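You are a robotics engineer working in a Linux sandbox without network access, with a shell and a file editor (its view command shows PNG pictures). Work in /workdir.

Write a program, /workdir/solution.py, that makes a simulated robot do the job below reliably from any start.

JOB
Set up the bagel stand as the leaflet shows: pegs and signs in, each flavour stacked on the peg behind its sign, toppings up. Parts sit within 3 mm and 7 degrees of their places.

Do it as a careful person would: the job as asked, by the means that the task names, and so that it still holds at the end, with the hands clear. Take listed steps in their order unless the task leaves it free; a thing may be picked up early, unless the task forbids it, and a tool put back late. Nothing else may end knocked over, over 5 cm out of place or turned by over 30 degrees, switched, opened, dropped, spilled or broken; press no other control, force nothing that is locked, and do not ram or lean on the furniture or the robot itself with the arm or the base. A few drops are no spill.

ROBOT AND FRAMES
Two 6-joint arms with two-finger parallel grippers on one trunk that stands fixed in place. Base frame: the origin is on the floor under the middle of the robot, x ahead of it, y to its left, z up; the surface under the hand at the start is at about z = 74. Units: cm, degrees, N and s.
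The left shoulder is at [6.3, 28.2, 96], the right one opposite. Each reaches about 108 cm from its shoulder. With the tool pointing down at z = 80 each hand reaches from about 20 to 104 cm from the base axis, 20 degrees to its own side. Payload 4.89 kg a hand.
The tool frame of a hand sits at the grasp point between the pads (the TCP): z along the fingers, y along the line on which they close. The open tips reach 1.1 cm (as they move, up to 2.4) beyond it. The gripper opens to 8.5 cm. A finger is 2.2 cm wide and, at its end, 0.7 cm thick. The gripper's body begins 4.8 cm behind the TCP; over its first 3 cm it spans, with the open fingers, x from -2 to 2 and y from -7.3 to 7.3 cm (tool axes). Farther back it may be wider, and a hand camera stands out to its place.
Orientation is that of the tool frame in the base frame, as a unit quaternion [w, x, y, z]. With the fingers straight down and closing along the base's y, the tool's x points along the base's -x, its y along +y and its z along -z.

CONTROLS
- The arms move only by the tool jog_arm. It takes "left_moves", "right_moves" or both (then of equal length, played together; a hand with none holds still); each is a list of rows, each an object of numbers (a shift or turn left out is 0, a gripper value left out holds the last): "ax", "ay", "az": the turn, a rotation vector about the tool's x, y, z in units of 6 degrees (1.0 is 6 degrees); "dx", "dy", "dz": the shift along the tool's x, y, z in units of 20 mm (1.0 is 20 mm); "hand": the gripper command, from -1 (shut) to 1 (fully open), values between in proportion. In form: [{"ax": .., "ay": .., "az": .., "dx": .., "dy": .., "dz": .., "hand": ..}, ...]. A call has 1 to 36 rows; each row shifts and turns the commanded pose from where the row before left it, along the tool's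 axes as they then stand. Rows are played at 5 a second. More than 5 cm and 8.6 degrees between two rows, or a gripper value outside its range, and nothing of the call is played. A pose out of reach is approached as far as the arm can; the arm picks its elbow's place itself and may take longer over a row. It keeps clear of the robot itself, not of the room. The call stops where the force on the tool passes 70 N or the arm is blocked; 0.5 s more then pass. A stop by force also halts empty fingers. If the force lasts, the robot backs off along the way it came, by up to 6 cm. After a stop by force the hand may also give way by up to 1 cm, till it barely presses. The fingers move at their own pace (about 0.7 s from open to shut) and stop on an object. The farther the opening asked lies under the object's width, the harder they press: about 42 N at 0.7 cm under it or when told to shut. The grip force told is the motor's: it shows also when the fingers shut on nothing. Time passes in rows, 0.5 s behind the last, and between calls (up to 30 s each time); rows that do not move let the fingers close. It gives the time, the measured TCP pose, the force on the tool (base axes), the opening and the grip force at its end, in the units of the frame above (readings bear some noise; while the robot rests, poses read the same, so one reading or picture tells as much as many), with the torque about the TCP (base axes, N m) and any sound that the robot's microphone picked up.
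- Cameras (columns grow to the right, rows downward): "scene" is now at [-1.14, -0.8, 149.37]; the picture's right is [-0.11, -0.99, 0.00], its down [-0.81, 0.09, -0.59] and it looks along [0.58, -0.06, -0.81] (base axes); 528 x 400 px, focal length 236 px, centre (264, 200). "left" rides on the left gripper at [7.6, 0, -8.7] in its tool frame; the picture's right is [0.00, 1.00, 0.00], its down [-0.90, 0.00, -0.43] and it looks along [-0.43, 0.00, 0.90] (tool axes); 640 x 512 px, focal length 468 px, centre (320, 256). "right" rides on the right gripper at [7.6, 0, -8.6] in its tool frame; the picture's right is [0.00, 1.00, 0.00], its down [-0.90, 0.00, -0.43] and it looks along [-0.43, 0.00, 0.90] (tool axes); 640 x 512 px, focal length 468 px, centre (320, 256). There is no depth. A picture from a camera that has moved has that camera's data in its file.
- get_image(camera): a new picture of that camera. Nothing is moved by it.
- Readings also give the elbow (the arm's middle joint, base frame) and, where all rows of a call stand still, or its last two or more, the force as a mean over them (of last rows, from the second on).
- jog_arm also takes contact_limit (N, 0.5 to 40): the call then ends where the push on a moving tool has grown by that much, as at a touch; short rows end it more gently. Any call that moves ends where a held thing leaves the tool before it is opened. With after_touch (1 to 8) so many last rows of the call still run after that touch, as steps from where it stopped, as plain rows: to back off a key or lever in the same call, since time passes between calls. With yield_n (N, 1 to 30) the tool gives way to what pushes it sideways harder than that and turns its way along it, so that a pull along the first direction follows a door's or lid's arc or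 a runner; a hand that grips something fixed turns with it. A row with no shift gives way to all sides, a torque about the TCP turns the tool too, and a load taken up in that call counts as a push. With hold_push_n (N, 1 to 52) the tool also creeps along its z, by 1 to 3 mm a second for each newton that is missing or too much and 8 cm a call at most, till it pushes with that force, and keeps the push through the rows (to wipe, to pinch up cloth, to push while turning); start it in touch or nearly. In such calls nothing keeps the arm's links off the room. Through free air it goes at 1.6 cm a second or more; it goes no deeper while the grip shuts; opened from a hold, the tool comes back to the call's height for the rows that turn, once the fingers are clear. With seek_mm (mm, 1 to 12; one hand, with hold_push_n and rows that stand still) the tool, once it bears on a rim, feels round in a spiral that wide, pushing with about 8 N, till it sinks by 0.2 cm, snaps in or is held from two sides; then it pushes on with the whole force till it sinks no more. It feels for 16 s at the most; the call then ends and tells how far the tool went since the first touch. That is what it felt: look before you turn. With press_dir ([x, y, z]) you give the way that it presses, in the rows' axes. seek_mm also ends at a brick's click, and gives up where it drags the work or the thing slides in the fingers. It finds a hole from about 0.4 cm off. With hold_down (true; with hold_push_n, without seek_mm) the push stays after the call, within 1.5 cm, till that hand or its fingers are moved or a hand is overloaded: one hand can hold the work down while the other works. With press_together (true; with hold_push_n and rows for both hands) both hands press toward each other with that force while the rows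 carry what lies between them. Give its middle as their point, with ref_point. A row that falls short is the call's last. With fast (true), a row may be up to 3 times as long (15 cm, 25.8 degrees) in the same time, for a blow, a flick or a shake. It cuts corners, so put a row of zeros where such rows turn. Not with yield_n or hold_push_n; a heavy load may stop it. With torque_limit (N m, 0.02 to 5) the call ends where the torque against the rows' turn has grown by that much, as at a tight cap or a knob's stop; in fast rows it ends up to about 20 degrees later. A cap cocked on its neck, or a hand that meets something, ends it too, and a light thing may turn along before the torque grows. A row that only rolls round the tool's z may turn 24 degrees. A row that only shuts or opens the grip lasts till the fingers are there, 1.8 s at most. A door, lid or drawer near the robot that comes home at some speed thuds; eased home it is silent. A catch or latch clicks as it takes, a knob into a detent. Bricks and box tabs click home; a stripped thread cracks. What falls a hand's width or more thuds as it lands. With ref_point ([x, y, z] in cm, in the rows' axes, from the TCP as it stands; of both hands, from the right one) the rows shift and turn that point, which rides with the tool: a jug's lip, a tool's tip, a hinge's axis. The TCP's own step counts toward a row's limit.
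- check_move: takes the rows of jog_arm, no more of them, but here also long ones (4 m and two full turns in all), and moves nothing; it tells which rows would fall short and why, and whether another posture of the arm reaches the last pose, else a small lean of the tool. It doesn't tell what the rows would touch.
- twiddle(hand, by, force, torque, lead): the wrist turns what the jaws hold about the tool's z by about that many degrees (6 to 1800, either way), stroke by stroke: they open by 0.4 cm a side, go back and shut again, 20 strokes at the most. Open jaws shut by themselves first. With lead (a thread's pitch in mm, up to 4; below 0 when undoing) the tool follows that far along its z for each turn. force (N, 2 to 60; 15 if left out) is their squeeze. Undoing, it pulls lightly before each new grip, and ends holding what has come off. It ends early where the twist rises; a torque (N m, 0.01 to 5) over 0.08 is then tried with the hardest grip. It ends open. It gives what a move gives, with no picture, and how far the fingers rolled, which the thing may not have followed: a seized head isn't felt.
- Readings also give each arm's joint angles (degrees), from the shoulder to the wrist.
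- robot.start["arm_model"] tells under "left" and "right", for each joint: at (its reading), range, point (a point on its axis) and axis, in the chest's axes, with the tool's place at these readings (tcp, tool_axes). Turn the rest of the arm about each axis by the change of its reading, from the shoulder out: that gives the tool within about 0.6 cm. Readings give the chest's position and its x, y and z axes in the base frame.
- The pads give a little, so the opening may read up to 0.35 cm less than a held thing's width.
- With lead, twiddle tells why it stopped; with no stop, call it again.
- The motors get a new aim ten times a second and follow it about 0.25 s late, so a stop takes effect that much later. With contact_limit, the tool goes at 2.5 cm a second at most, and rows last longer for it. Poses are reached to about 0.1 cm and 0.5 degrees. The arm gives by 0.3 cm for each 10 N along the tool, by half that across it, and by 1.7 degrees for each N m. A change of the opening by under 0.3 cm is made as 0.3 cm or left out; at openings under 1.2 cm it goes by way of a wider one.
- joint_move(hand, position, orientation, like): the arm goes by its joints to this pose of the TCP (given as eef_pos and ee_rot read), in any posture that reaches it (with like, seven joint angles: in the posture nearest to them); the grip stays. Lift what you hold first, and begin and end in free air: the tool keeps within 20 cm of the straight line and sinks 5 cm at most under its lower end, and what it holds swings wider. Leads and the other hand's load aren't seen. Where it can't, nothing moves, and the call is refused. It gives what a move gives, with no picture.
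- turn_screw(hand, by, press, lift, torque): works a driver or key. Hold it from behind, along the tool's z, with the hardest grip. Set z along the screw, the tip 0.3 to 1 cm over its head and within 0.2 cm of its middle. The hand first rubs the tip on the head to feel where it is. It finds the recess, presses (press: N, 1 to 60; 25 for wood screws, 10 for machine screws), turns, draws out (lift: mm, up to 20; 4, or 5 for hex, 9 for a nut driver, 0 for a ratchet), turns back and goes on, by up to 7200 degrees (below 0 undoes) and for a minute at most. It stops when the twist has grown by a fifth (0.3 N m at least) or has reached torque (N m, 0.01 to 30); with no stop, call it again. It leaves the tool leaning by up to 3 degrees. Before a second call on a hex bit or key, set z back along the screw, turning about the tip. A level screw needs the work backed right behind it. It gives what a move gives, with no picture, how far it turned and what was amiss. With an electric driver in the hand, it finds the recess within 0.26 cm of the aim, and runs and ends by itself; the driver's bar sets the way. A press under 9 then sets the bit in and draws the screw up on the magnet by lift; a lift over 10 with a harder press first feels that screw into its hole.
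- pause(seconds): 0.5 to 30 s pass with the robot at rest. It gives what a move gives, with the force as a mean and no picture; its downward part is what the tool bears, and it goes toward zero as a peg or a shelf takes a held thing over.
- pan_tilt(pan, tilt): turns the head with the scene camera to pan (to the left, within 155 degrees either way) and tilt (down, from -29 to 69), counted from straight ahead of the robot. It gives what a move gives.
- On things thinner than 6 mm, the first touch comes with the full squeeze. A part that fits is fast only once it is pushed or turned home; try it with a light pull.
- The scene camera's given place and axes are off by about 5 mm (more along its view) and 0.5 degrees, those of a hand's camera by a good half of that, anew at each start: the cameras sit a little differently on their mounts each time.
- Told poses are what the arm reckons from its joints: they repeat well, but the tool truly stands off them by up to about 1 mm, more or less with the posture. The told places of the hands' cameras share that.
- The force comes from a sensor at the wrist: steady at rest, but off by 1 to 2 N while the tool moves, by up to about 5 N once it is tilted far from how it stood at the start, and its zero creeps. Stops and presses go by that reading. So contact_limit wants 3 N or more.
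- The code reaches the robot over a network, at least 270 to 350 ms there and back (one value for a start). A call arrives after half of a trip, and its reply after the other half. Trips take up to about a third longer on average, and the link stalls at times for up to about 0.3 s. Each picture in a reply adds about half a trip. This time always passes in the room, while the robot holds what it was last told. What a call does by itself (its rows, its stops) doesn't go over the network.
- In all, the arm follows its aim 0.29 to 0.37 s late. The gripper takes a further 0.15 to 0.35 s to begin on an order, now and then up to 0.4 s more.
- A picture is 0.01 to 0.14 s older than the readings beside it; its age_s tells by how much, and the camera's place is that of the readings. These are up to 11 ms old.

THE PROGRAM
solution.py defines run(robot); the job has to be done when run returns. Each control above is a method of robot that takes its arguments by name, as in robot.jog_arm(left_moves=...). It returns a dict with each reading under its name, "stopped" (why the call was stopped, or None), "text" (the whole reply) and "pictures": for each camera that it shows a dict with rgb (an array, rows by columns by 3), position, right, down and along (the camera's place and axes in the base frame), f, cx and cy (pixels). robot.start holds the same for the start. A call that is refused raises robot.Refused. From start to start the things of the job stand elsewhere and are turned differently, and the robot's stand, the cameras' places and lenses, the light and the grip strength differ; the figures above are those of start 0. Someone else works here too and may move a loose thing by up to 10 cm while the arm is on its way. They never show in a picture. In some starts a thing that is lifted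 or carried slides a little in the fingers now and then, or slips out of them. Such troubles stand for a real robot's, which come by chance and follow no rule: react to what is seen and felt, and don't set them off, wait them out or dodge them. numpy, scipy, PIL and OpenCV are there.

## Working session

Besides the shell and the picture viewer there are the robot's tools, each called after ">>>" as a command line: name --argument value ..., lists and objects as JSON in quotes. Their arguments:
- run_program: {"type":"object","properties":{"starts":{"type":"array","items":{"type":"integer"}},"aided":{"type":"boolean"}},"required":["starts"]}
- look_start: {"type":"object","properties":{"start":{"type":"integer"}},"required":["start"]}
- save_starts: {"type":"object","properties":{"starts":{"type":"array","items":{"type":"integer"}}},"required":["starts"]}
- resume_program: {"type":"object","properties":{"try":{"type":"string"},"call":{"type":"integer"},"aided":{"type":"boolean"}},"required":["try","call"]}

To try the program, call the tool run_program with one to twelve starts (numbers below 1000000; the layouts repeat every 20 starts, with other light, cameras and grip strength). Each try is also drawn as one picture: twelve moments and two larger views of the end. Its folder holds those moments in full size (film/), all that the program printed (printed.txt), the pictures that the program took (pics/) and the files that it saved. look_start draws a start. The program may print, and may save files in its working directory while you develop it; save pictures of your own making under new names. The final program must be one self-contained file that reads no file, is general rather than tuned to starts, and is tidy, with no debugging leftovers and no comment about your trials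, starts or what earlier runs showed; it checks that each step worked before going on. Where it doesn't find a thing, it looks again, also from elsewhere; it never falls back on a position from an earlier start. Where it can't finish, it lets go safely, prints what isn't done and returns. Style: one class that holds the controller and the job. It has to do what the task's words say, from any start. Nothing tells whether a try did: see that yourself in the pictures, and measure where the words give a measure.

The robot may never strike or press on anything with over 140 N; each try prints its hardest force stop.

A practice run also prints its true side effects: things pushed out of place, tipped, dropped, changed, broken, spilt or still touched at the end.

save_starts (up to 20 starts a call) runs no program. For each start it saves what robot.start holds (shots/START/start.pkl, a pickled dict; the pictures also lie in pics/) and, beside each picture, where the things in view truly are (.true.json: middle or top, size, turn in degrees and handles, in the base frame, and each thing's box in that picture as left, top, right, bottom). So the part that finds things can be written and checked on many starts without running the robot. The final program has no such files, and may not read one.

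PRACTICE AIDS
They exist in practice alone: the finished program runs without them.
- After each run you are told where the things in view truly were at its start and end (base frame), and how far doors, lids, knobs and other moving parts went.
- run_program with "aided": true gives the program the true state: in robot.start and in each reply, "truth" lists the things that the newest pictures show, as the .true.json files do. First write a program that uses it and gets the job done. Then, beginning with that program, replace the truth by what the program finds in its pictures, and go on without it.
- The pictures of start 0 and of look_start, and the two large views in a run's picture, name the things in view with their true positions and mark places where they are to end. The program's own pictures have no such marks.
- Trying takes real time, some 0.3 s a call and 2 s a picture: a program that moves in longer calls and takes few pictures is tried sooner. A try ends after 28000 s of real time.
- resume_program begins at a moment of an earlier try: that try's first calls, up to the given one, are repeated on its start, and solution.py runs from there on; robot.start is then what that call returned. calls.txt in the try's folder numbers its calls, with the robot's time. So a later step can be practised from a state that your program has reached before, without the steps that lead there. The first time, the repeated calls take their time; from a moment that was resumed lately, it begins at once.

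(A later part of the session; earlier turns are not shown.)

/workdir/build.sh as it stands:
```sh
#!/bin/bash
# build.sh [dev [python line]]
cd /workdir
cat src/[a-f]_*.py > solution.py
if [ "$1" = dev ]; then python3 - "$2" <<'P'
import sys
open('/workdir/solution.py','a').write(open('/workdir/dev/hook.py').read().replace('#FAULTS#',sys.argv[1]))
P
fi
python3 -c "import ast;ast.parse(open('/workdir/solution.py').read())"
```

```bash
cd /workdir; cat src/f_job.py; cat dev/hook.py
```

```text
    # ------------------------------------------------------------------ handling

    def approach(self, plan):
        """Brings the open fingers round a part, looking on the way; false if it has been moved."""
        hand, part = plan.hand, plan.part
        standoff, planned = HANDLING[part.form].standoff, part.pose[0]
        for back in (standoff + 6, standoff, 0):
            goal = self.backed(self.chain(part.pose, self.invert(plan.hold)), back)
            if back > standoff:
                self.travel(hand, goal, opening=plan.opening)
            elif back:
                self.move(hand, goal, step=2.0)
            elif self.move(hand, goal, step=0.5, contact_limit=5) and self.miss(hand, goal)[0] > 0.4:
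                self.move(hand, self.backed(goal, standoff + 4), step=2.0)
                self.things = self.others(part)
                raise RuntimeError('the fingers met something on their way to the %s' % part.kind)
            view = self.look(hand)
            if self.shown(part, view) < 0.25:
                continue
            spin = 2.0 * (part.form == 'sign' or abs(part.pose[1][2, 2]) < 0.5)
            rating, pose = self.match(part, [view], (0.4, 0.4, 0, 0, 0, spin), least=0.3)
            slack = 1.0 if back else 0.5
            there = rating > (0.55 if part.form == 'bagel' else 0.3)
            if there:
                part.pose = pose
            if not there or np.linalg.norm(pose[0] - planned) > slack:
                self.move(hand, self.backed(goal, standoff + 6 - back), step=2.0)
                if not there:
                    self.things = self.others(part)
                return False
            planned = pose[0]
            if part.form == 'bagel' and back:
                before = part.pose[1], len(self.things)
                if back > standoff:
                    self.note_bagels(view)
                else:
                    self.find_top(part, [view])
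                if part.pose[1] is not before[0] or len(self.things) > before[1]:
                    return False
        return True

    def take(self, plan):
        """Closes the fingers on a part and lifts it clear. On a bagel they close only till they
        touch; as they cannot make small steps, they open again before each try."""
        hand, part = plan.hand, plan.part
        if part.form == 'bagel':
            for opening in np.arange(5.45, 4.75, -0.08):
                self.grip(hand, opening)
                if self.squeeze(hand) > 0.55 or opening < 4.85:
                    break
                self.grip(hand, opening + 0.45)
        else:
            self.grip(hand, 0.0 if part.form == 'peg' else plan.width - 0.55)
        self.things = self.others(part)
        part.hold = self.chain(self.invert(self.pose(hand)), part.pose)
        part.hold[0][1] = plan.hold[0][1]
        part.home, part.support = (part.pose, part.support), None
        self.arms[hand].load = part
        if self.holding(hand):
            self.move(hand, self.raised(self.arms[hand].aim, 2.6), step=0.8)
        if not self.holding(hand):
            raise RuntimeError('the %s did not come along' % part.kind)

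    def check_hold(self, hand, view, disturbed):
        """Measures how far the carried part has slid in the fingers and, if it was disturbed, how
        it has turned."""
        part, tool = self.arms[hand].load, self.pose(hand)
        sideways = tool[1][:, 1] * [1, 1, 0] / np.hypot(*tool[1][:2, 1])
        frame = np.transpose([np.cross(sideways, Z), sideways, Z])
        play, pivot = (0.3, 4.0) if disturbed else (0.06, 0.3)
        rating, pose = self.match(part, [view], (play, 0.05, 0.6, 0.3, pivot, 0.3), frame, least=0.3)
        if rating > 0.4:
            part.pose, part.hold = pose, self.chain(self.invert(tool), pose)
        elif not self.holding(hand):
            raise RuntimeError('the %s slipped out' % part.kind)

    def insert(self, plan):
        """Carries the part to its seat and lowers it in; false if it would not go in."""
        hand, part, seat = plan.hand, plan.part, plan.seat
        mouth = BASE_TOP if seat.peg_top is None else seat.peg_top
        height = mouth + 0.9 + part.size[2] / 2 - seat.position[2]

        def hover():
            return self.raised(self.chain(self.seat_pose(seat, plan.turn), self.invert(part.hold)), height)

        def gap():
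            return part.pose[0][2] - self.seat_pose(seat)[0][2]

        self.travel(hand, hover(), corners=self.detour(part, seat))
        for attempt in range(4):
            view = self.look(hand)
            if not self.check_base(view):
                self.refind_base(hand)
                self.travel(hand, hover())
                view = self.look(hand)
            self.check_hold(hand, view, attempt > 1)
            self.settle(hand, hover())
            goal = self.tool_at(seat, plan.turn, part.hold)
            if part.form == 'bagel':
                self.move(hand, goal, step=0.5, contact_limit=5)
                if gap() < height - 2.4:
                    if self.miss(hand, goal)[0] > 0.1:
                        self.move(hand, goal, step=0.5, contact_limit=4)
                    return True
            else:
                self.move(hand, self.raised(goal, -0.1), step=0.3, contact_limit=16 if part.form == 'peg' else 10)
                if gap() > 0.8 and self.holding(hand):
                    down = self.pose(hand)[1].T @ -Z
                    self.jog(hand, [{'dz': 0.0} for _ in range(3)], hold_push_n=8, seek_mm=4, press_dir=down.tolist())
                    self.arms[hand].aim = self.pose(hand)
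                if gap() < 0.8:
                    return True
            self.move(hand, self.raised(self.pose(hand), height - gap()), step=1.0)
            if not self.holding(hand):
                raise RuntimeError('the %s slipped out' % part.kind)
            self.settle(hand, hover())
        return False

    def let_go(self, hand, opening):
        """Opens the fingers and draws the hand back."""
        self.arms[hand].load = None
        self.grip(hand, opening)
        start = self.arms[hand].aim
        self.move(hand, self.backed(start, 2), step=1.0)
        self.move(hand, self.backed(start, 8))

    def lay_down(self, hand, goal=None):
        """Sets the carried part down on the table, at a free spot if no pose is given."""
        part = self.arms[hand].load
        opening = self.reply[hand + '_grip_width'] + HANDLING[part.form].spare
        if goal is None:
            goals = [option[1] for option in self.restings(part, part.hold, self.free_spot(part), opening)]
            goal = goals[self.effort(hand, goals, opening, self.things).argmin()]
        self.travel(hand, self.raised(goal, 2))
        self.move(hand, goal, step=0.5, contact_limit=5)
        self.let_go(hand, opening)

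    def shove(self, part):
        """Pushes a part that the fingers cannot get round to where there is more room."""
        for hand, way in self.shoves(part)[:8]:
            self.use(hand)
            if self.reachable(hand, [self.backed(way[0], 6)] + way):
                self.travel(hand, self.backed(way[0], 6), opening=0.0)
                self.settle(hand, self.backed(way[0], 2.5))
                self.things = self.others(part)
                self.move(hand, *way, step=0.3, contact_limit=6)
                self.move(hand, self.backed(self.pose(hand), 8), step=2.0)
                return
        raise LookupError('the fingers cannot get at it')

    def accept(self, seat, part):
        """Counts a seat as filled if a part sits in it, the right way up."""
        offset, turn = self.chain(self.invert(self.seat_pose(seat)), part.pose)
        upright = abs(turn[2, 2]) if part.form == 'peg' else turn[2, 2]
        if np.hypot(*offset[:2]) < 0.4 and abs(offset[2]) < 0.5 and upright > 0.99:
            part.pose, part.support, part.placed = self.seat_pose(seat), self.base, True
            self.things, seat.part = self.others(part) + [part], part
        return seat.part is not None

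    def seated(self, seat, views):
        """Checks in pictures that a seat is filled."""
        part = self.thing(seat.kind, self.seat_pose(seat))
        part.support = self.base
        rating, part.pose = self.match(part, views, (0.2, 0.2, 0.25, 2.0, 2.0, 1.0), least=0.35)
        return rating > 0.65 and self.accept(seat, part)

    def front_views(self, hand, position, distance):
        """Pictures of a place on the base from the front, to either side; the side farther from
        the camera comes first."""
        front = self.angles(self.turn((90 - self.bearing(hand, position)) * Z) @ self.base.pose[1])[2]
        now = self.split(hand, self.arms[hand].aim)[6] - self.bearing(hand, position)
        swings = np.clip((front + np.array([-35, 35]) + 180) % 360 - 180, -140, 140)
        for swing in sorted(swings, key=lambda swing: np.cos(np.radians(swing - now))):
            view = self.view(hand, position, distance, swing, 38)
            if not self.check_base(view):
                self.refind_base(hand)
            yield view

    def verify(self, seat, hand=None):
        """Looks from two places whether a seat is filled, beginning where a hand is."""
        position = self.seat_pose(seat)[0]
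        views = [self.look(hand)] if hand else []
        for view in self.front_views(hand or self.hand_for(position), position, 26):
            views.append(view)
            if len(views) > 1 and self.seated(seat, views[-2:]):
                return True
        return False

    # ------------------------------------------------------------------ the job

    def seats(self):
        """The places on the base, in the leaflet's order."""
        pegs, bagels, signs = [], [], []
        for column, (peg, flavour, count) in enumerate(COLUMNS):
            x, foot, length = (column - 1) * PITCH, BASE_TOP - HOLE_DEPTH, KINDS[peg][1][2]
            under = Record(kind=peg, position=np.array([x, SOCKET_Y, foot + length / 2]),
                           peg_top=None, under=None, part=None)
            pegs.append(under)
            for layer in range(count):
                under = Record(kind=flavour + ' bagel', position=np.array([x, SOCKET_Y, BASE_TOP + 1 + 2 * layer]),
                               peg_top=foot + length, under=under, part=None)
                bagels.append(under)
            signs.append(Record(kind=flavour + ' sign', position=np.array([x, SLOT_Y, foot + 2.3]),
                                peg_top=None, under=None, part=None))
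        return pegs + bagels + signs

    def recover(self, seat, part):
        """After a part has been lost: is it in its seat, back where it came from, or elsewhere?"""
        near = part.pose[0]
        if np.linalg.norm((near - self.seat_pose(seat)[0])[:2]) < 5 and self.verify(seat):
            return
        home, support = part.home or (part.pose, part.support)
        if support is not None and np.linalg.norm((near - home[0])[:2]) < 5:
            self.note_fixtures([self.overview(*support.pose[0][:2])])
            self.note_rack(support)
            loose = sum(thing.kind == part.kind for thing in self.things)
            if loose >= sum(other.kind == part.kind for other in self.seats()):
                return
        self.search(part.kind, near)

    def locate(self, kind):
        """The loose parts of a kind; if none is known, it looks in the rack and then all over."""
        if not self.loose(kind) and KINDS[kind][0] != 'bagel':
            for rack in self.loose('rack'):
                self.note_rack(rack)
        if not self.loose(kind) and not self.search(kind, None):
            raise LookupError('it was not found')
        return self.loose(kind)

    def attempt(self, seat):
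        """One go at filling a seat. It may end with the part only moved to a better place."""
        parts = self.locate(seat.kind)
        if self.accept(seat, parts[0]):
            return
        plan = self.choose(parts, seat)
        part = plan.part if plan else parts[0]
        try:
            if plan is None:
                self.shove(part)
            elif self.approach(plan):
                self.take(plan)
                if plan.seat and self.insert(plan):
                    self.let_go(plan.hand, plan.opening)
                    if self.verify(seat, plan.hand):
                        return
                else:
                    self.lay_down(plan.hand, None if plan.seat else plan.goal)
                    if self.inspect(part.kind, part.pose[0]):
                        return
        except (RuntimeError, self.robot.Refused) as trouble:
            print('%s: %s' % (seat.kind, trouble))
            self.free_hands()
        if all(thing is not part for thing in self.things):
            self.recover(seat, part)

    def free_hands(self):
        """Sets down what a hand still holds, and lifts the hand clear."""
        for hand, arm in self.arms.items():
            if arm.load and self.holding(hand):
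                try:
                    self.lay_down(hand)
                except RuntimeError as trouble:
                    print(trouble)
            if arm.load:
                self.let_go(hand, min(8.5, arm.load.size[0] + 1.5))

    def fill(self, seat):
        for _ in range(9):
            try:
                self.attempt(seat)
            except LookupError as trouble:
                return print('%s: %s' % (seat.kind, trouble))
            except (RuntimeError, self.robot.Refused) as trouble:
                print('%s: %s' % (seat.kind, trouble))
            if seat.part:
                return

    def review(self, seats):
        """Looks once more at the signs and at the top of each stack, and forgets what is not there."""
        middle = self.base.pose[0] + 4 * Z
        views = list(self.front_views(self.hand_for(middle), middle, 34))
        for seat in [seat for seat in seats if seat.part and not any(top.under is seat and top.part for top in seats)]:
            self.things, seat.part = self.others(seat.part), None
            if not self.seated(seat, views):
                self.verify(seat)

    def work(self):
        seats = self.seats()
        try:
            self.survey()
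            for _ in range(2):
                for seat in seats:
                    if not seat.part and (seat.under is None or seat.under.part):
                        self.fill(seat)
                self.review(seats)
                if all(seat.part for seat in seats):
                    break
        except (RuntimeError, self.robot.Refused) as trouble:
            print(trouble)
            self.free_hands()
        for hand in SIDES:
            try:
                self.park(hand)
            except (RuntimeError, self.robot.Refused) as trouble:
                print(trouble)
        missing = [seat.kind for seat in seats if not seat.part]
        print('Not in place: ' + ', '.join(missing) if missing else 'The bagel stand is set up.')


def run(robot):
    BagelStand(robot).work()


# ======================= development harness (not part of the final program)
import pickle, copy, sys, time, traceback
np.set_printoptions(suppress=True, linewidth=200, precision=2)
FAULT = {}; ONLY = None; DROP = {}
#FAULTS#
class Rec:
    def __init__(s, robot):
        s.r = robot; s.start = robot.start; s.Refused = robot.Refused; s.n = 0; s.clock = robot.start['clock']; s.f = open('trace.txt', 'w'); s.truth = None; s.pics = 0
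    def say(s, *a):
        print('%4d %6.1f' % (s.n, s.clock), *a, file=s.f, flush=True)
    def __getattr__(s, name):
        def call(**kw):
            s.n += 1
            try: r = getattr(s.r, name)(**kw)
            except s.Refused as e:
                s.say('  REFUSED', name, e); raise
            s.clock = r.get('clock', s.clock)
            if name == 'get_image': s.truth = r.get('truth'); s.pics += 1; s.pic = {k: v for k, v in r['pictures'][kw['camera']].items() if k != 'rgb'}
            if name == 'check_move' and 'fall short' in r['text']: s.say('  unreachable', r['text'][:200])
            if name == 'jog_arm':
                h = 'left' if 'left_moves' in kw else 'right'
                s.say('    jog', h[0], len(kw[h + '_moves']), np.array(r[h + '_eef_pos']), 'w', r[h + '_grip_width'], r[h + '_finger_force'], 'F', np.array(r[h + '_ft_force']),
                      {k: v for k, v in kw.items() if 'moves' not in k} or '', r['stopped'] or '', r.get('sound') or r.get('sounds') or '')
            return r
        return call
def stack():
    f = sys._getframe(2); o = []
    while f:
        if f.f_code.co_name in BagelStand.__dict__ and f.f_code.co_qualname.startswith('BagelStand'): o.append(f.f_code.co_name)
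        f = f.f_back
    return '<'.join(o[:3])
class Dev(BagelStand):
    def __init__(s, robot):
        s.log = []; s.counts = {}; s.dice = np.random.default_rng(int(time.time() * 1000) % 99991); super().__init__(robot)
    def look(s, hand):
        v = super().look(hand); v.i = len(s.log); v.truth = s.robot.truth
        s.log.append(dict(h=hand, tag=stack(), n=s.robot.n, k=s.robot.pics, pic=s.robot.pic, truth=v.truth,
                          last={k: x for k, x in s.reply.items() if k not in ('pictures', 'truth', 'arm_model')},
                          state=copy.deepcopy((s.arms, s.things, s.base))))
        s.robot.say('  look', v.i, hand, stack()); return v
    def err(s, kind, pose, truth):
        c = [t for t in truth or [] if t['name'].endswith(kind)]
        if not c: return ''
        t = min(c, key=lambda t: np.linalg.norm(pose[0] - t['centre']))
        return 'err %s tilt %s' % (pose[0] - t['centre'], t.get('tilt'))
    def match(s, thing, views, *a, **k):
        r, p = super().match(thing, views, *a, **k); w = stack()
        if not w.startswith('note_'):
            s.robot.say('    match', thing.kind, w.split('<')[0], '%.2f' % r, 'moved', p[0] - thing.pose[0], s.angles(p[1] @ thing.pose[1].T).round(1), s.err(thing.kind, p, views[-1].truth))
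        return r, p
    def find_top(s, part, views):
        c, side = s.surface(part, s.facing(part, views)); d = np.nan_to_num(s.speckle(c)); before = part.pose[1]
        super().find_top(part, views)
        s.robot.say('    top', part.kind, 'p93 %.3f' % np.percentile(d, 93), 'seen %.2f' % np.isfinite(c).mean(), 'halves %.0f %.0f' % (d[:len(d) // 2].sum(), d[len(d) // 2:].sum()), 'z', part.pose[1][:, 2], 'FLIPPED' * (before is not part.pose[1]))
    def survey(s):
        super().survey()
        for h, a in s.arms.items(): s.robot.say('arm', h, a.offset, a.camera_shift, s.angles(a.camera_turn), a.white)
        T = [t for e in s.log for t in e['truth'] or []]
        for t in s.things: s.robot.say('thing', t.kind, t.pose[0], '%.1f' % s.angles(t.pose[1])[2], s.err(t.kind, t.pose, T))
        if len(s.things) != 21: print('survey found', len(s.things))
    def attempt(s, seat):
        s.robot.say('ATTEMPT', seat.kind, seat.position); s.seat = seat; s.counts['attempts'] = s.counts.get('attempts', 0) + 1
        super().attempt(seat)
    def shoves(s, part):
        o = super().shoves(part)
        s.robot.say('  shoves', part.kind, len(o), *([o[0][0], s.split(o[0][0], o[0][1][0]), o[0][1][-1][0]] if o else [])); return o
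    def choose(s, parts, seat):
        p = super().choose(parts, seat)
        if p is None: return s.robot.say('  NO PLAN')
        s.robot.say('  plan', p.hand, '%.2f' % p.cost, 'seat' if p.seat else 'ASIDE', s.split(p.hand, p.pick), s.split(p.hand, p.goal)); return p
    def inspect(s, kind, position):
        p = super().inspect(kind, position)
        s.robot.say('  inspect', kind, position, '->', p and (p.pose[0], p.pose[1][2], s.err(kind, p.pose, s.robot.truth))); return p
    def detect(s, kind, views, hidden=(), tumbled=False, near=None):
        f = super().detect(kind, views, hidden, tumbled, near)
        if tumbled or 'bagel' not in kind: s.robot.say('    detect', kind, [v.i for v in views], *['%.2f %s' % (r, p[0].round(1)) for r, p in f[:3]])
        return f
    def seats(s):
        return [x for x in super().seats() if ONLY is None or ONLY(x)]
    def travel(s, hand, goal, opening=None, corners=()):
        load = s.arms[hand].load
        if load and stack().startswith('insert') and not getattr(s.seat, 'dropped', False):
            s.seat.dropped = True
            if s.dice.random() < DROP.get(load.form, 0):
                rows = s.rows(hand, s.route(hand, goal, s.body(s.reply[hand + '_grip_width'], load), corners), 4.0, 7.5, 2)[:34]
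                k = int(len(rows) * s.dice.random() ** 1.3); rows = rows[:k + 3]; rows[max(0, len(rows) - 4)]['hand'] = min(1, (load.size[0] + 1.5) / 4.25 - 1)
                s.jog(hand, rows); s.arms[hand].aim = s.pose(hand); s.robot.say('  FAULT drop at row', k, load.pose[0]); s.counts['drops'] = s.counts.get('drops', 0) + 1
                s.robot.pause(seconds=1)
                raise RuntimeError('the %s was dropped on purpose' % load.kind)
        return super().travel(hand, goal, opening, corners)
    def insert(s, plan):
        part = s.arms[plan.hand].load; n = s.counts[part.kind] = s.counts.get(part.kind, 0) + 1
        if (part.kind, n) in FAULT:
            x, y, z, roll = FAULT[part.kind, n]; h = plan.hand
            p = s.chain(s.base.pose, (np.array([x, y, 0.]), np.eye(3)))[0]; p[2] = z
            R = s.pose(h)[1]; R = R @ s.turn(roll * Y)
            s.travel(h, (p - R @ part.hold[0], R)); s.robot.say('  FAULT drop'); s.grip(h, 8.5); s.robot.pause(seconds=1)
            part.pose = s.chain(s.pose(h), part.hold)
            raise RuntimeError('the %s was dropped on purpose' % part.kind)
        return super().insert(plan)
def run(robot):
    r = Rec(robot); s = Dev(r); t = time.process_time()
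    global print
    import builtins
    def print(*a, **k):
        if 'on purpose' not in str(a): builtins.print(*a, **k)
        if 'file' not in k: r.say('PRINT', *a)
    try: s.work()
    except Exception: print(traceback.format_exc())
    finally:
        pickle.dump(s.log, open('log.pkl', 'wb'))
        print('clock %.0f cpu %.0f calls %d pics %d attempts %d drops %d' % (r.clock, time.process_time() - t, r.n, r.pics, s.counts.get('attempts', 0), s.counts.get('drops', 0)))
```

```bash
cd /workdir; cat dev/u17.py dev/u18.py dev/rp.py dev/ed.py dev/tr.sh; ls runs | tail -20; nproc
```

```text
# replay of logged inspects
from rp import *
import re,time
def inspects(*pats):
    for R in runs(*pats):
        T=open(R.d+'/trace.txt').read().split('\n'); idx=None
        for l in T:
            m=re.search(r'detect .* \[(\d+), (\d+), (\d+), (\d+)\]',l)
            if m: idx=[int(x) for x in m.groups()]
            m=re.search(r'  inspect (.*?) \[(.*?)\]',l)
            if m: yield R,idx,m[1],np.array(m[2].split(),float)
def replay(R,idx,kind,p):
    V=[R.V(i) for i in idx]; S=R.S; it=iter(V); S.view=lambda *a:next(it); f=S.detect; out=[]
    def det(*a,**k): out[:]=f(*a,**k); return out
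    S.detect=det; part=S.inspect(kind,p); del S.detect,S.view
    T=[t for v in V for t in v.truth or [] if t['name'].endswith(kind)]; q=part.pose[0] if part else p
    t=min(T,key=lambda t:np.linalg.norm(q-t['centre'])) if T else None
    print(R.name,idx[0],kind,'%.2f'%out[0][0] if out else '-', 'err' if part else 'NONE; true at',t and (q-t['centre'] if part else t['centre']),t and t['tilt'],part and '%.0f'%np.degrees(np.arccos(abs(part.pose[1][2,2]))), '' if part or not out else out[0][1][0])
if __name__=='__main__':
    for R,idx,kind,p in inspects(*sys.argv[2:]):
        if sys.argv[1] in kind: replay(R,idx,kind,p)
# replay of note_rack
from rp import *
for R in runs(*sys.argv[1:]):
    I=R.tagged('view<note_rack')
    for a,b in zip(I[::2],I[1::2]):
        V=[R.V(a),R.V(b)]; S=R.S; it=iter(V); S.view=lambda *a:next(it); m=S.match; rs={}
        def mm(t,views,f,*a,**k):
            r=m(t,views,f,*a,**k)
            if f[0]==.4: rs[id(t)]=r[0]; keep.append(t)
            return r
        keep=[]; S.match=mm; rack=S.loose('rack')[0]; S.note_rack(rack); del S.match,S.view
        T=[t for v in V for t in v.truth or []]; o=[]
        for t in S.things:
            if t.support is rack:
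                c=[u for u in T if u['name'].endswith(t.kind)]; u=min(c,key=lambda u:np.linalg.norm(t.pose[0]-u['centre'])) if c else None
                e=np.linalg.norm(t.pose[0]-u['centre']) if u else 9
                o.append(f"{t.kind[:2]}{t.form[0]} {rs[id(t)]:.2f}"+(f" ERR {e:.1f} tilt {u and u['tilt']}" if e>.3 else ''))
        print(R.name,a,len(o),' '.join(o))
from vt import *
import glob,copy
from PIL import Image
class Run:
    def __init__(s,name):
        s.d=f'/workdir/runs/{name}'; s.name=name; s.log=pickle.load(open(s.d+'/log.pkl','rb'))
        s.files=sorted((f for f in glob.glob(s.d+'/pics/*.png') if not os.path.basename(f).startswith('000_')),key=lambda f:int(os.path.basename(f).split('_')[0]))
        s.start=s.log[0]['last']; s.S=BagelStand(s)
    def get_image(s,camera): return {'pictures':{camera:s.pic}}
    def V(s,i,state=None):
        e=s.log[i]; s.pic=dict(e['pic'],rgb=np.array(Image.open(s.files[e['k']-1]).convert('RGB'))); S=s.S; S.reply=e['last']
        if state is not False: S.arms,S.things,S.base=copy.deepcopy(s.log[i if state is None else state]['state'])
        v=S.look(e['h']); v.rgb=s.pic['rgb']; v.truth=e['truth']; v.i=i; return v
    def tagged(s,tag): return [i for i,e in enumerate(s.log) if e['tag'].startswith(tag)]
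def runs(*pats): return [Run(os.path.basename(d)) for p in pats for d in sorted(glob.glob(f'/workdir/runs/{p}*')) if os.path.exists(d+'/trace.txt')]
def true(v,kind,p):
    c=[t for t in v.truth or [] if t['name'].endswith(kind)]
    return min(c,key=lambda t:np.linalg.norm(p-t['centre'])) if c else None
if __name__=='__main__':
    ims=[]
    for a in sys.argv[2:]:
        r,idx=a.split(':'); R=Run(r)
        for i in map(int,idx.split(',')):
            v=R.V(i); S=R.S; it=[(t.kind,t.pose) for t in S.parts()]
            for h,a in S.arms.items():
                if a.load: it.append((a.load.kind,S.chain(S.pose(h),a.load.hold)))
            ims.append(draw(S,v,it if os.environ.get('D','1')=='1' else []))
    sheet(ims,float(sys.argv[1]))
def rep(f,*pairs):
    p='/workdir/src/'+f; s=open(p).read()
    for a,b in zip(pairs[::2],pairs[1::2]):
        assert s.count(a)==1,(f,a,s.count(a)); s=s.replace(a,b)
    open(p,'w').write(s)
#!/bin/bash
# tr.sh run from to [grep -v pattern]
awk -v a=$2 -v b=$3 '$1>=a && $1<=b {$2="";print}' /workdir/runs/$1/trace.txt | grep -v "${4:-zzzz}" | sed -e 's/stopped in row/STOP/; s/the force on the tool changed.*/touch/; s/; the commanded pose.*//; s/, .press_dir.*]}//; s/<attempt<fill//' | cut -c1-${W:-170}
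017_start7
018_start14
018_start15
018_start16
018_start7
019_start14
020_start14
021_start14
022_start14
023_start14
024_start14
024_start17
024_start18
024_start19
025_start18
026_start18
027_start11
027_start2
027_start3
027_start6
2
```

```bash
cd /workdir; W=170 dev/tr.sh 027_start6 30 70 | head -120
```

```text
30  jog l 10 [59.29 -2.42 98.48] w 8.53 0.0 F [-0.5 -0.2 -0.4]
31  look 13 left view<note_rack<survey
32  jog l 7 [57.31 -7.9 96.52] w 8.53 0.0 F [-1.4 -1.4 1.6]
33  look 14 left view<note_rack<survey
33  arm left [0.01 0.04 0.12] [-0.05 0.21 -0.36] [-0.07 -0.05 0.01] [-0.09 -0.02 0. ]
33  arm right [-0. -0. -0.1] [-0.03 0.06 -0.39] [-0.03 -0.1 -0.02] [-0.05 -0.02 0. ]
33  thing base [51.62 -0.26 75.3 ] 96.0 err [0.02 0.04 0. ] tilt 0
33  thing rack [66.85 -1.15 74.9 ] -78.7
33  thing tray [ 54.76 -24.6 74.6 ] -1.7
33  thing tray [62.48 29.4 74.6 ] -16.2
33  thing leaflet [ 85.71 -12.21 90. ] -81.2
33  thing flax bagel [69.86 23.13 75.4 ] -12.5 err [-0.04 0.03 0. ] tilt 0
33  thing flax bagel [59.29 34.28 75.4 ] 135.8 err [-0.11 0.08 0. ] tilt 0
33  thing sesame bagel [52.95 27.77 75.4 ] 58.9 err [-0.25 0.07 0. ] tilt 0
33  thing sesame bagel [67.68 32.08 75.4 ] -88.2 err [-0.12 0.08 0. ] tilt 0
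33  thing beetroot bagel [61.43 25.56 75.4 ] -94.3 err [-0.17 0.06 0. ] tilt 0
33  thing flax bagel [ 63.34 -20.89 75.4 ] 37.3 err [-0.16 0.01 0. ] tilt 0
33  thing sesame bagel [ 54.63 -20.81 75.4 ] 105.8 err [-0.17 0.09 0. ] tilt 0
33  thing sesame bagel [ 50.01 -28.52 75.4 ] 35.6 err [-0.19 0.08 0. ] tilt 0
33  thing beetroot bagel [ 45.84 -20.46 75.4 ] 32.9 err [-0.26 0.14 0. ] tilt 0
33  thing beetroot bagel [ 58.76 -28.84 75.4 ] -73.6 err [12.66 -8.24 0. ] tilt 0
33  thing sesame sign [62.92 7.63 76.9 ] -78.4 err [0.02 0.23 0. ] tilt 0
33  thing beetroot sign [64.53 -1.33 76.9 ] -79.0 err [ 0.03 0.07 -0. ] tilt 0
33  thing flax sign [ 66.22 -10.23 76.9 ] -78.6 err [ 0.02 0.07 -0. ] tilt 0
33  thing short peg [67.22 8.37 79.2 ] -78.7 err [0.02 0.17 0. ] tilt 0
33  thing short peg [68.88 -0.54 79.2 ] -78.7 err [-0.02 0.06 -0. ] tilt 0
33  thing long peg [70.58 -9.38 80.2 ] -78.7 err [-0.02 0.02 -0. ] tilt 0
33  ATTEMPT short peg [-8.8 2. 4.3]
34  plan left 1.19 seat [ 67.22 8.37 81.74 -0. 0. 0. -33.69] [ 50.55 -9.22 82.14 0. 0. -0. -33.98]
35  jog l 13 [67.25 8.28 92.87] w 3.0 0.0 F [-0.8 -0.5 0. ]
36  look 15 left approach
36  match short peg approach 0.51 moved [-0.02 -0. -0. ] [ 0. -0. -0.] err [0. 0.17 0. ] tilt 0
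37  jog l 3 [67.25 8.37 86.93] w 3.0 0.0 F [ 0.6 -0.7 0.5]
38  look 16 left approach
38  match short peg approach 0.70 moved [-0. -0.03 0. ] [ 0. -0. 0.] err [-0. 0.13 0. ] tilt 0
39  jog l 11 [67.18 8.28 81.62] w 3.0 0.0 F [-0.2 -0.4 0.4] {'contact_limit': 5}
40  look 17 left approach
40  match short peg approach 0.73 moved [ 0.05 -0.02 0. ] [ 0. -0. -0.] err [0.05 0.11 0. ] tilt 0
41  jog l 5 [67.18 8.28 81.64] w 1.19 23.7 F [-0.4 0. 0.7]
42  jog l 4 [67.16 8.3 84.28] w 1.19 24.0 F [-0.6 -0.1 -0.4]
43  jog l 5 [63.3 1.51 88.21] w 2.67 0.0 F [-0.8 0.2 0.2]
43  FAULT drop at row 2 [63.36 1.53 85.77]
47  jog l 5 [63.29 1.5 88.21] w 2.67 0.0 F [0.2 0.2 0.2]
48  jog l 3 [63.25 1.51 90.19] w 2.67 0.1 F [-0.5 -0.9 -0.5]
49  jog l 2 [63.29 1.51 96.14] w 2.67 0.0 F [-1. -0.6 -0.3]
50  jog l 6 [ 62.27 1.93 106.77] w 8.53 0.0 F [2.1 0. 0.1]
51  look 18 left view<search<recover
51  detect rack [18] 0.94 [66.6 -0.6 74.9] 0.55 [67.9 -7.2 74.9] 0.53 [65.5 5.1 74.9]
51  detect tray [18] 0.74 [62.8 29.6 74.6] 0.67 [68.4 32.7 74.6] 0.57 [ 49.7 -29.4 74.6]
51  detect leaflet [18] 1.00 [ 79.9 -13.1 76. ] 0.84 [78.9 -7.1 76. ] 0.69 [77.3 3.2 76. ]
51  detect short peg [18] 1.00 [68.6 9.1 78.6] 1.00 [67.8 8.7 80.7] 1.00 [68.1 8.8 81.1]
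52  jog l 14 [69.45 16.12 94.11] w 8.53 0.0 F [-0.2 -0.4 -0.8]
53  look 19 left view<inspect<search
54  jog l 14 [62.6 10.86 94.4 ] w 8.53 0.0 F [-0.6 -1. 0.2]
55  look 20 left view<inspect<search
56  jog l 7 [ 70.22 8.52 105.47] w 8.53 0.0 F [ 1.8 0.2 -0.5]
57  look 21 left view<inspect<search
58  jog l 15 [65.33 2.74 94.07] w 8.53 0.1 F [-0.9 -0.5 0.9]
59  look 22 left view<inspect<search
59  detect short peg [19, 20, 21, 22] 0.76 [62. 6.6 75.4] 0.75 [62. 6.6 75.5] 0.74 [62. 6.6 75.5]
59  match short peg inspect 0.54 moved [0.01 0.04 0.13] [-1.5 -0.3 -0.4] err [-5.88 -2.06 -3.64] tilt 12
59  match short peg inspect 0.54 moved [-0. 0.02 0.04] [-0.5 -0.1 -0.1] err [-5.88 -2.04 -3.6 ] tilt 12
59  inspect short peg [68.64 9.06 78.65] -> (array([62.02, 6.66, 75.6 ]), array([-0.11, 0.99, -0.1 ]), 'err [-5.88 -2.04 -3.6 ] tilt 12')
59  ATTEMPT short peg [-8.8 2. 4.3]
60  plan left 1.24 seat [ 68.88 -0.54 81.74 -0. 0. 0. -33.69] [ 50.55 -9.22 82.14 0. 0. -0. -33.98]
61  jog l 16 [68.79 -0.57 92.9 ] w 3.0 0.0 F [-0.5 0.3 0.5]
62  look 23 left approach
62  match short peg approach 0.60 moved [0.04 0.04 0. ] [ 0. -0. -0.] err [ 0.02 0.1 -0. ] tilt 0
63  jog l 3 [68.84 -0.49 86.88] w 3.0 0.1 F [-0.2 0.8 0.4]
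64  look 24 left approach
64  match short peg approach 0.69 moved [ 0. 0.01 -0. ] [ 0. -0. -0.] err [ 0.02 0.11 -0. ] tilt 0
65  jog l 11 [68.88 -0.48 81.61] w 3.0 0.1 F [-0.4 0.2 0.5] {'contact_limit': 5}
66  look 25 left approach
66  match short peg approach 0.71 moved [-0.04 0.03 -0. ] [-0. -0. -0.] err [-0.02 0.14 -0. ] tilt 0
67  jog l 5 [68.87 -0.47 81.59] w 1.19 23.8 F [-0.7 0. 0. ]
68  jog l 4 [68.84 -0.49 84.22] w 1.19 24.1 F [ 0.1 -0.7 -0.4]
69  jog l 17 [50.42 -9.23 84.44] w 1.19 23.9 F [-1. -0.3 0.3]
70  look 26 left insert
70  match base check_base 0.91 moved [0.04 0.06 0. ] [-0. -0. 0.1] err [0.06 0.11 0. ] tilt 0
70  match short peg check_hold 1.00 moved [ 0. 0.01 -0.01] [ 0. -0. -0.] err [0.05 0.12 0.04] tilt 0
```

```bash
cd /workdir; ./build.sh; cd dev; D=0 python3 rp.py 0.8 027_start6:18,19,20,21,22 && python3 u17.py peg 027
```

```text
027_start11 21 short peg 1.00 err [ 0.06 -0.01  0.  ] 90 90 
027_start11 37 long peg 1.00 err [ 0.08 -0.05  0.  ] 90 90 
027_start11 54 short peg 0.57 NONE; true at [65.5, -11.0, 79.2] 12 None [ 60.06 -14.72  76.51]
027_start2 21 short peg 0.95 err [-0.12  0.05 -0.  ] 90 90 
027_start2 31 short peg 0.98 err [-0.13  0.08 -0.  ] 90 90 
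027_start2 41 short peg 1.00 err [-0.09  0.1  -0.  ] 90 90 
027_start2 55 long peg 0.95 err [-0.06  0.11  0.  ] 0 nan 
027_start2 69 short peg 0.99 err [-0.05  0.09  0.  ] 0 nan 
027_start3 19 short peg 0.93 err [0.01 0.04 0.  ] 90 90 
027_start3 33 long peg 1.00 err [-0.07  0.09 -0.  ] 0 0 
027_start3 50 short peg 0.29 NONE; true at [75.1, -11.7, 76.4] 90 None [103.   -11.06  75.6 ]
027_start6 19 short peg 0.69 err [0.18 0.15 1.21] 12 10 
027_start6 33 long peg 0.67 err [ 0.02  0.13 -0.08] 15 15 
027_start6 38 long peg 0.76 err [-0.03  0.08 -0.04] 15 15 
027_start6 43 short peg 0.67 err [ 0.11  0.01 -0.04] 12 12 
027_start6 48 short peg 0.81 NONE; true at [67.7, 5.7, 79.2] 12 None [ 72.51 -13.38  81.17]
027_start6 56 short peg 0.91 err [-8.53  1.08 -1.98] 12 90 /workdir/dev/u17.py:18: RuntimeWarning: invalid value encountered in arccos
  print(R.name,idx[0],kind,'%.2f'%out[0][0] if out else '-', 'err' if part else 'NONE; true at',t and (q-t['centre'] if part else t['centre']),t and t['tilt'],part and '%.0f'%np.degrees(np.arccos(abs(part.pose[1][2,2]))), '' if part or not out else out[0][1][0])
```

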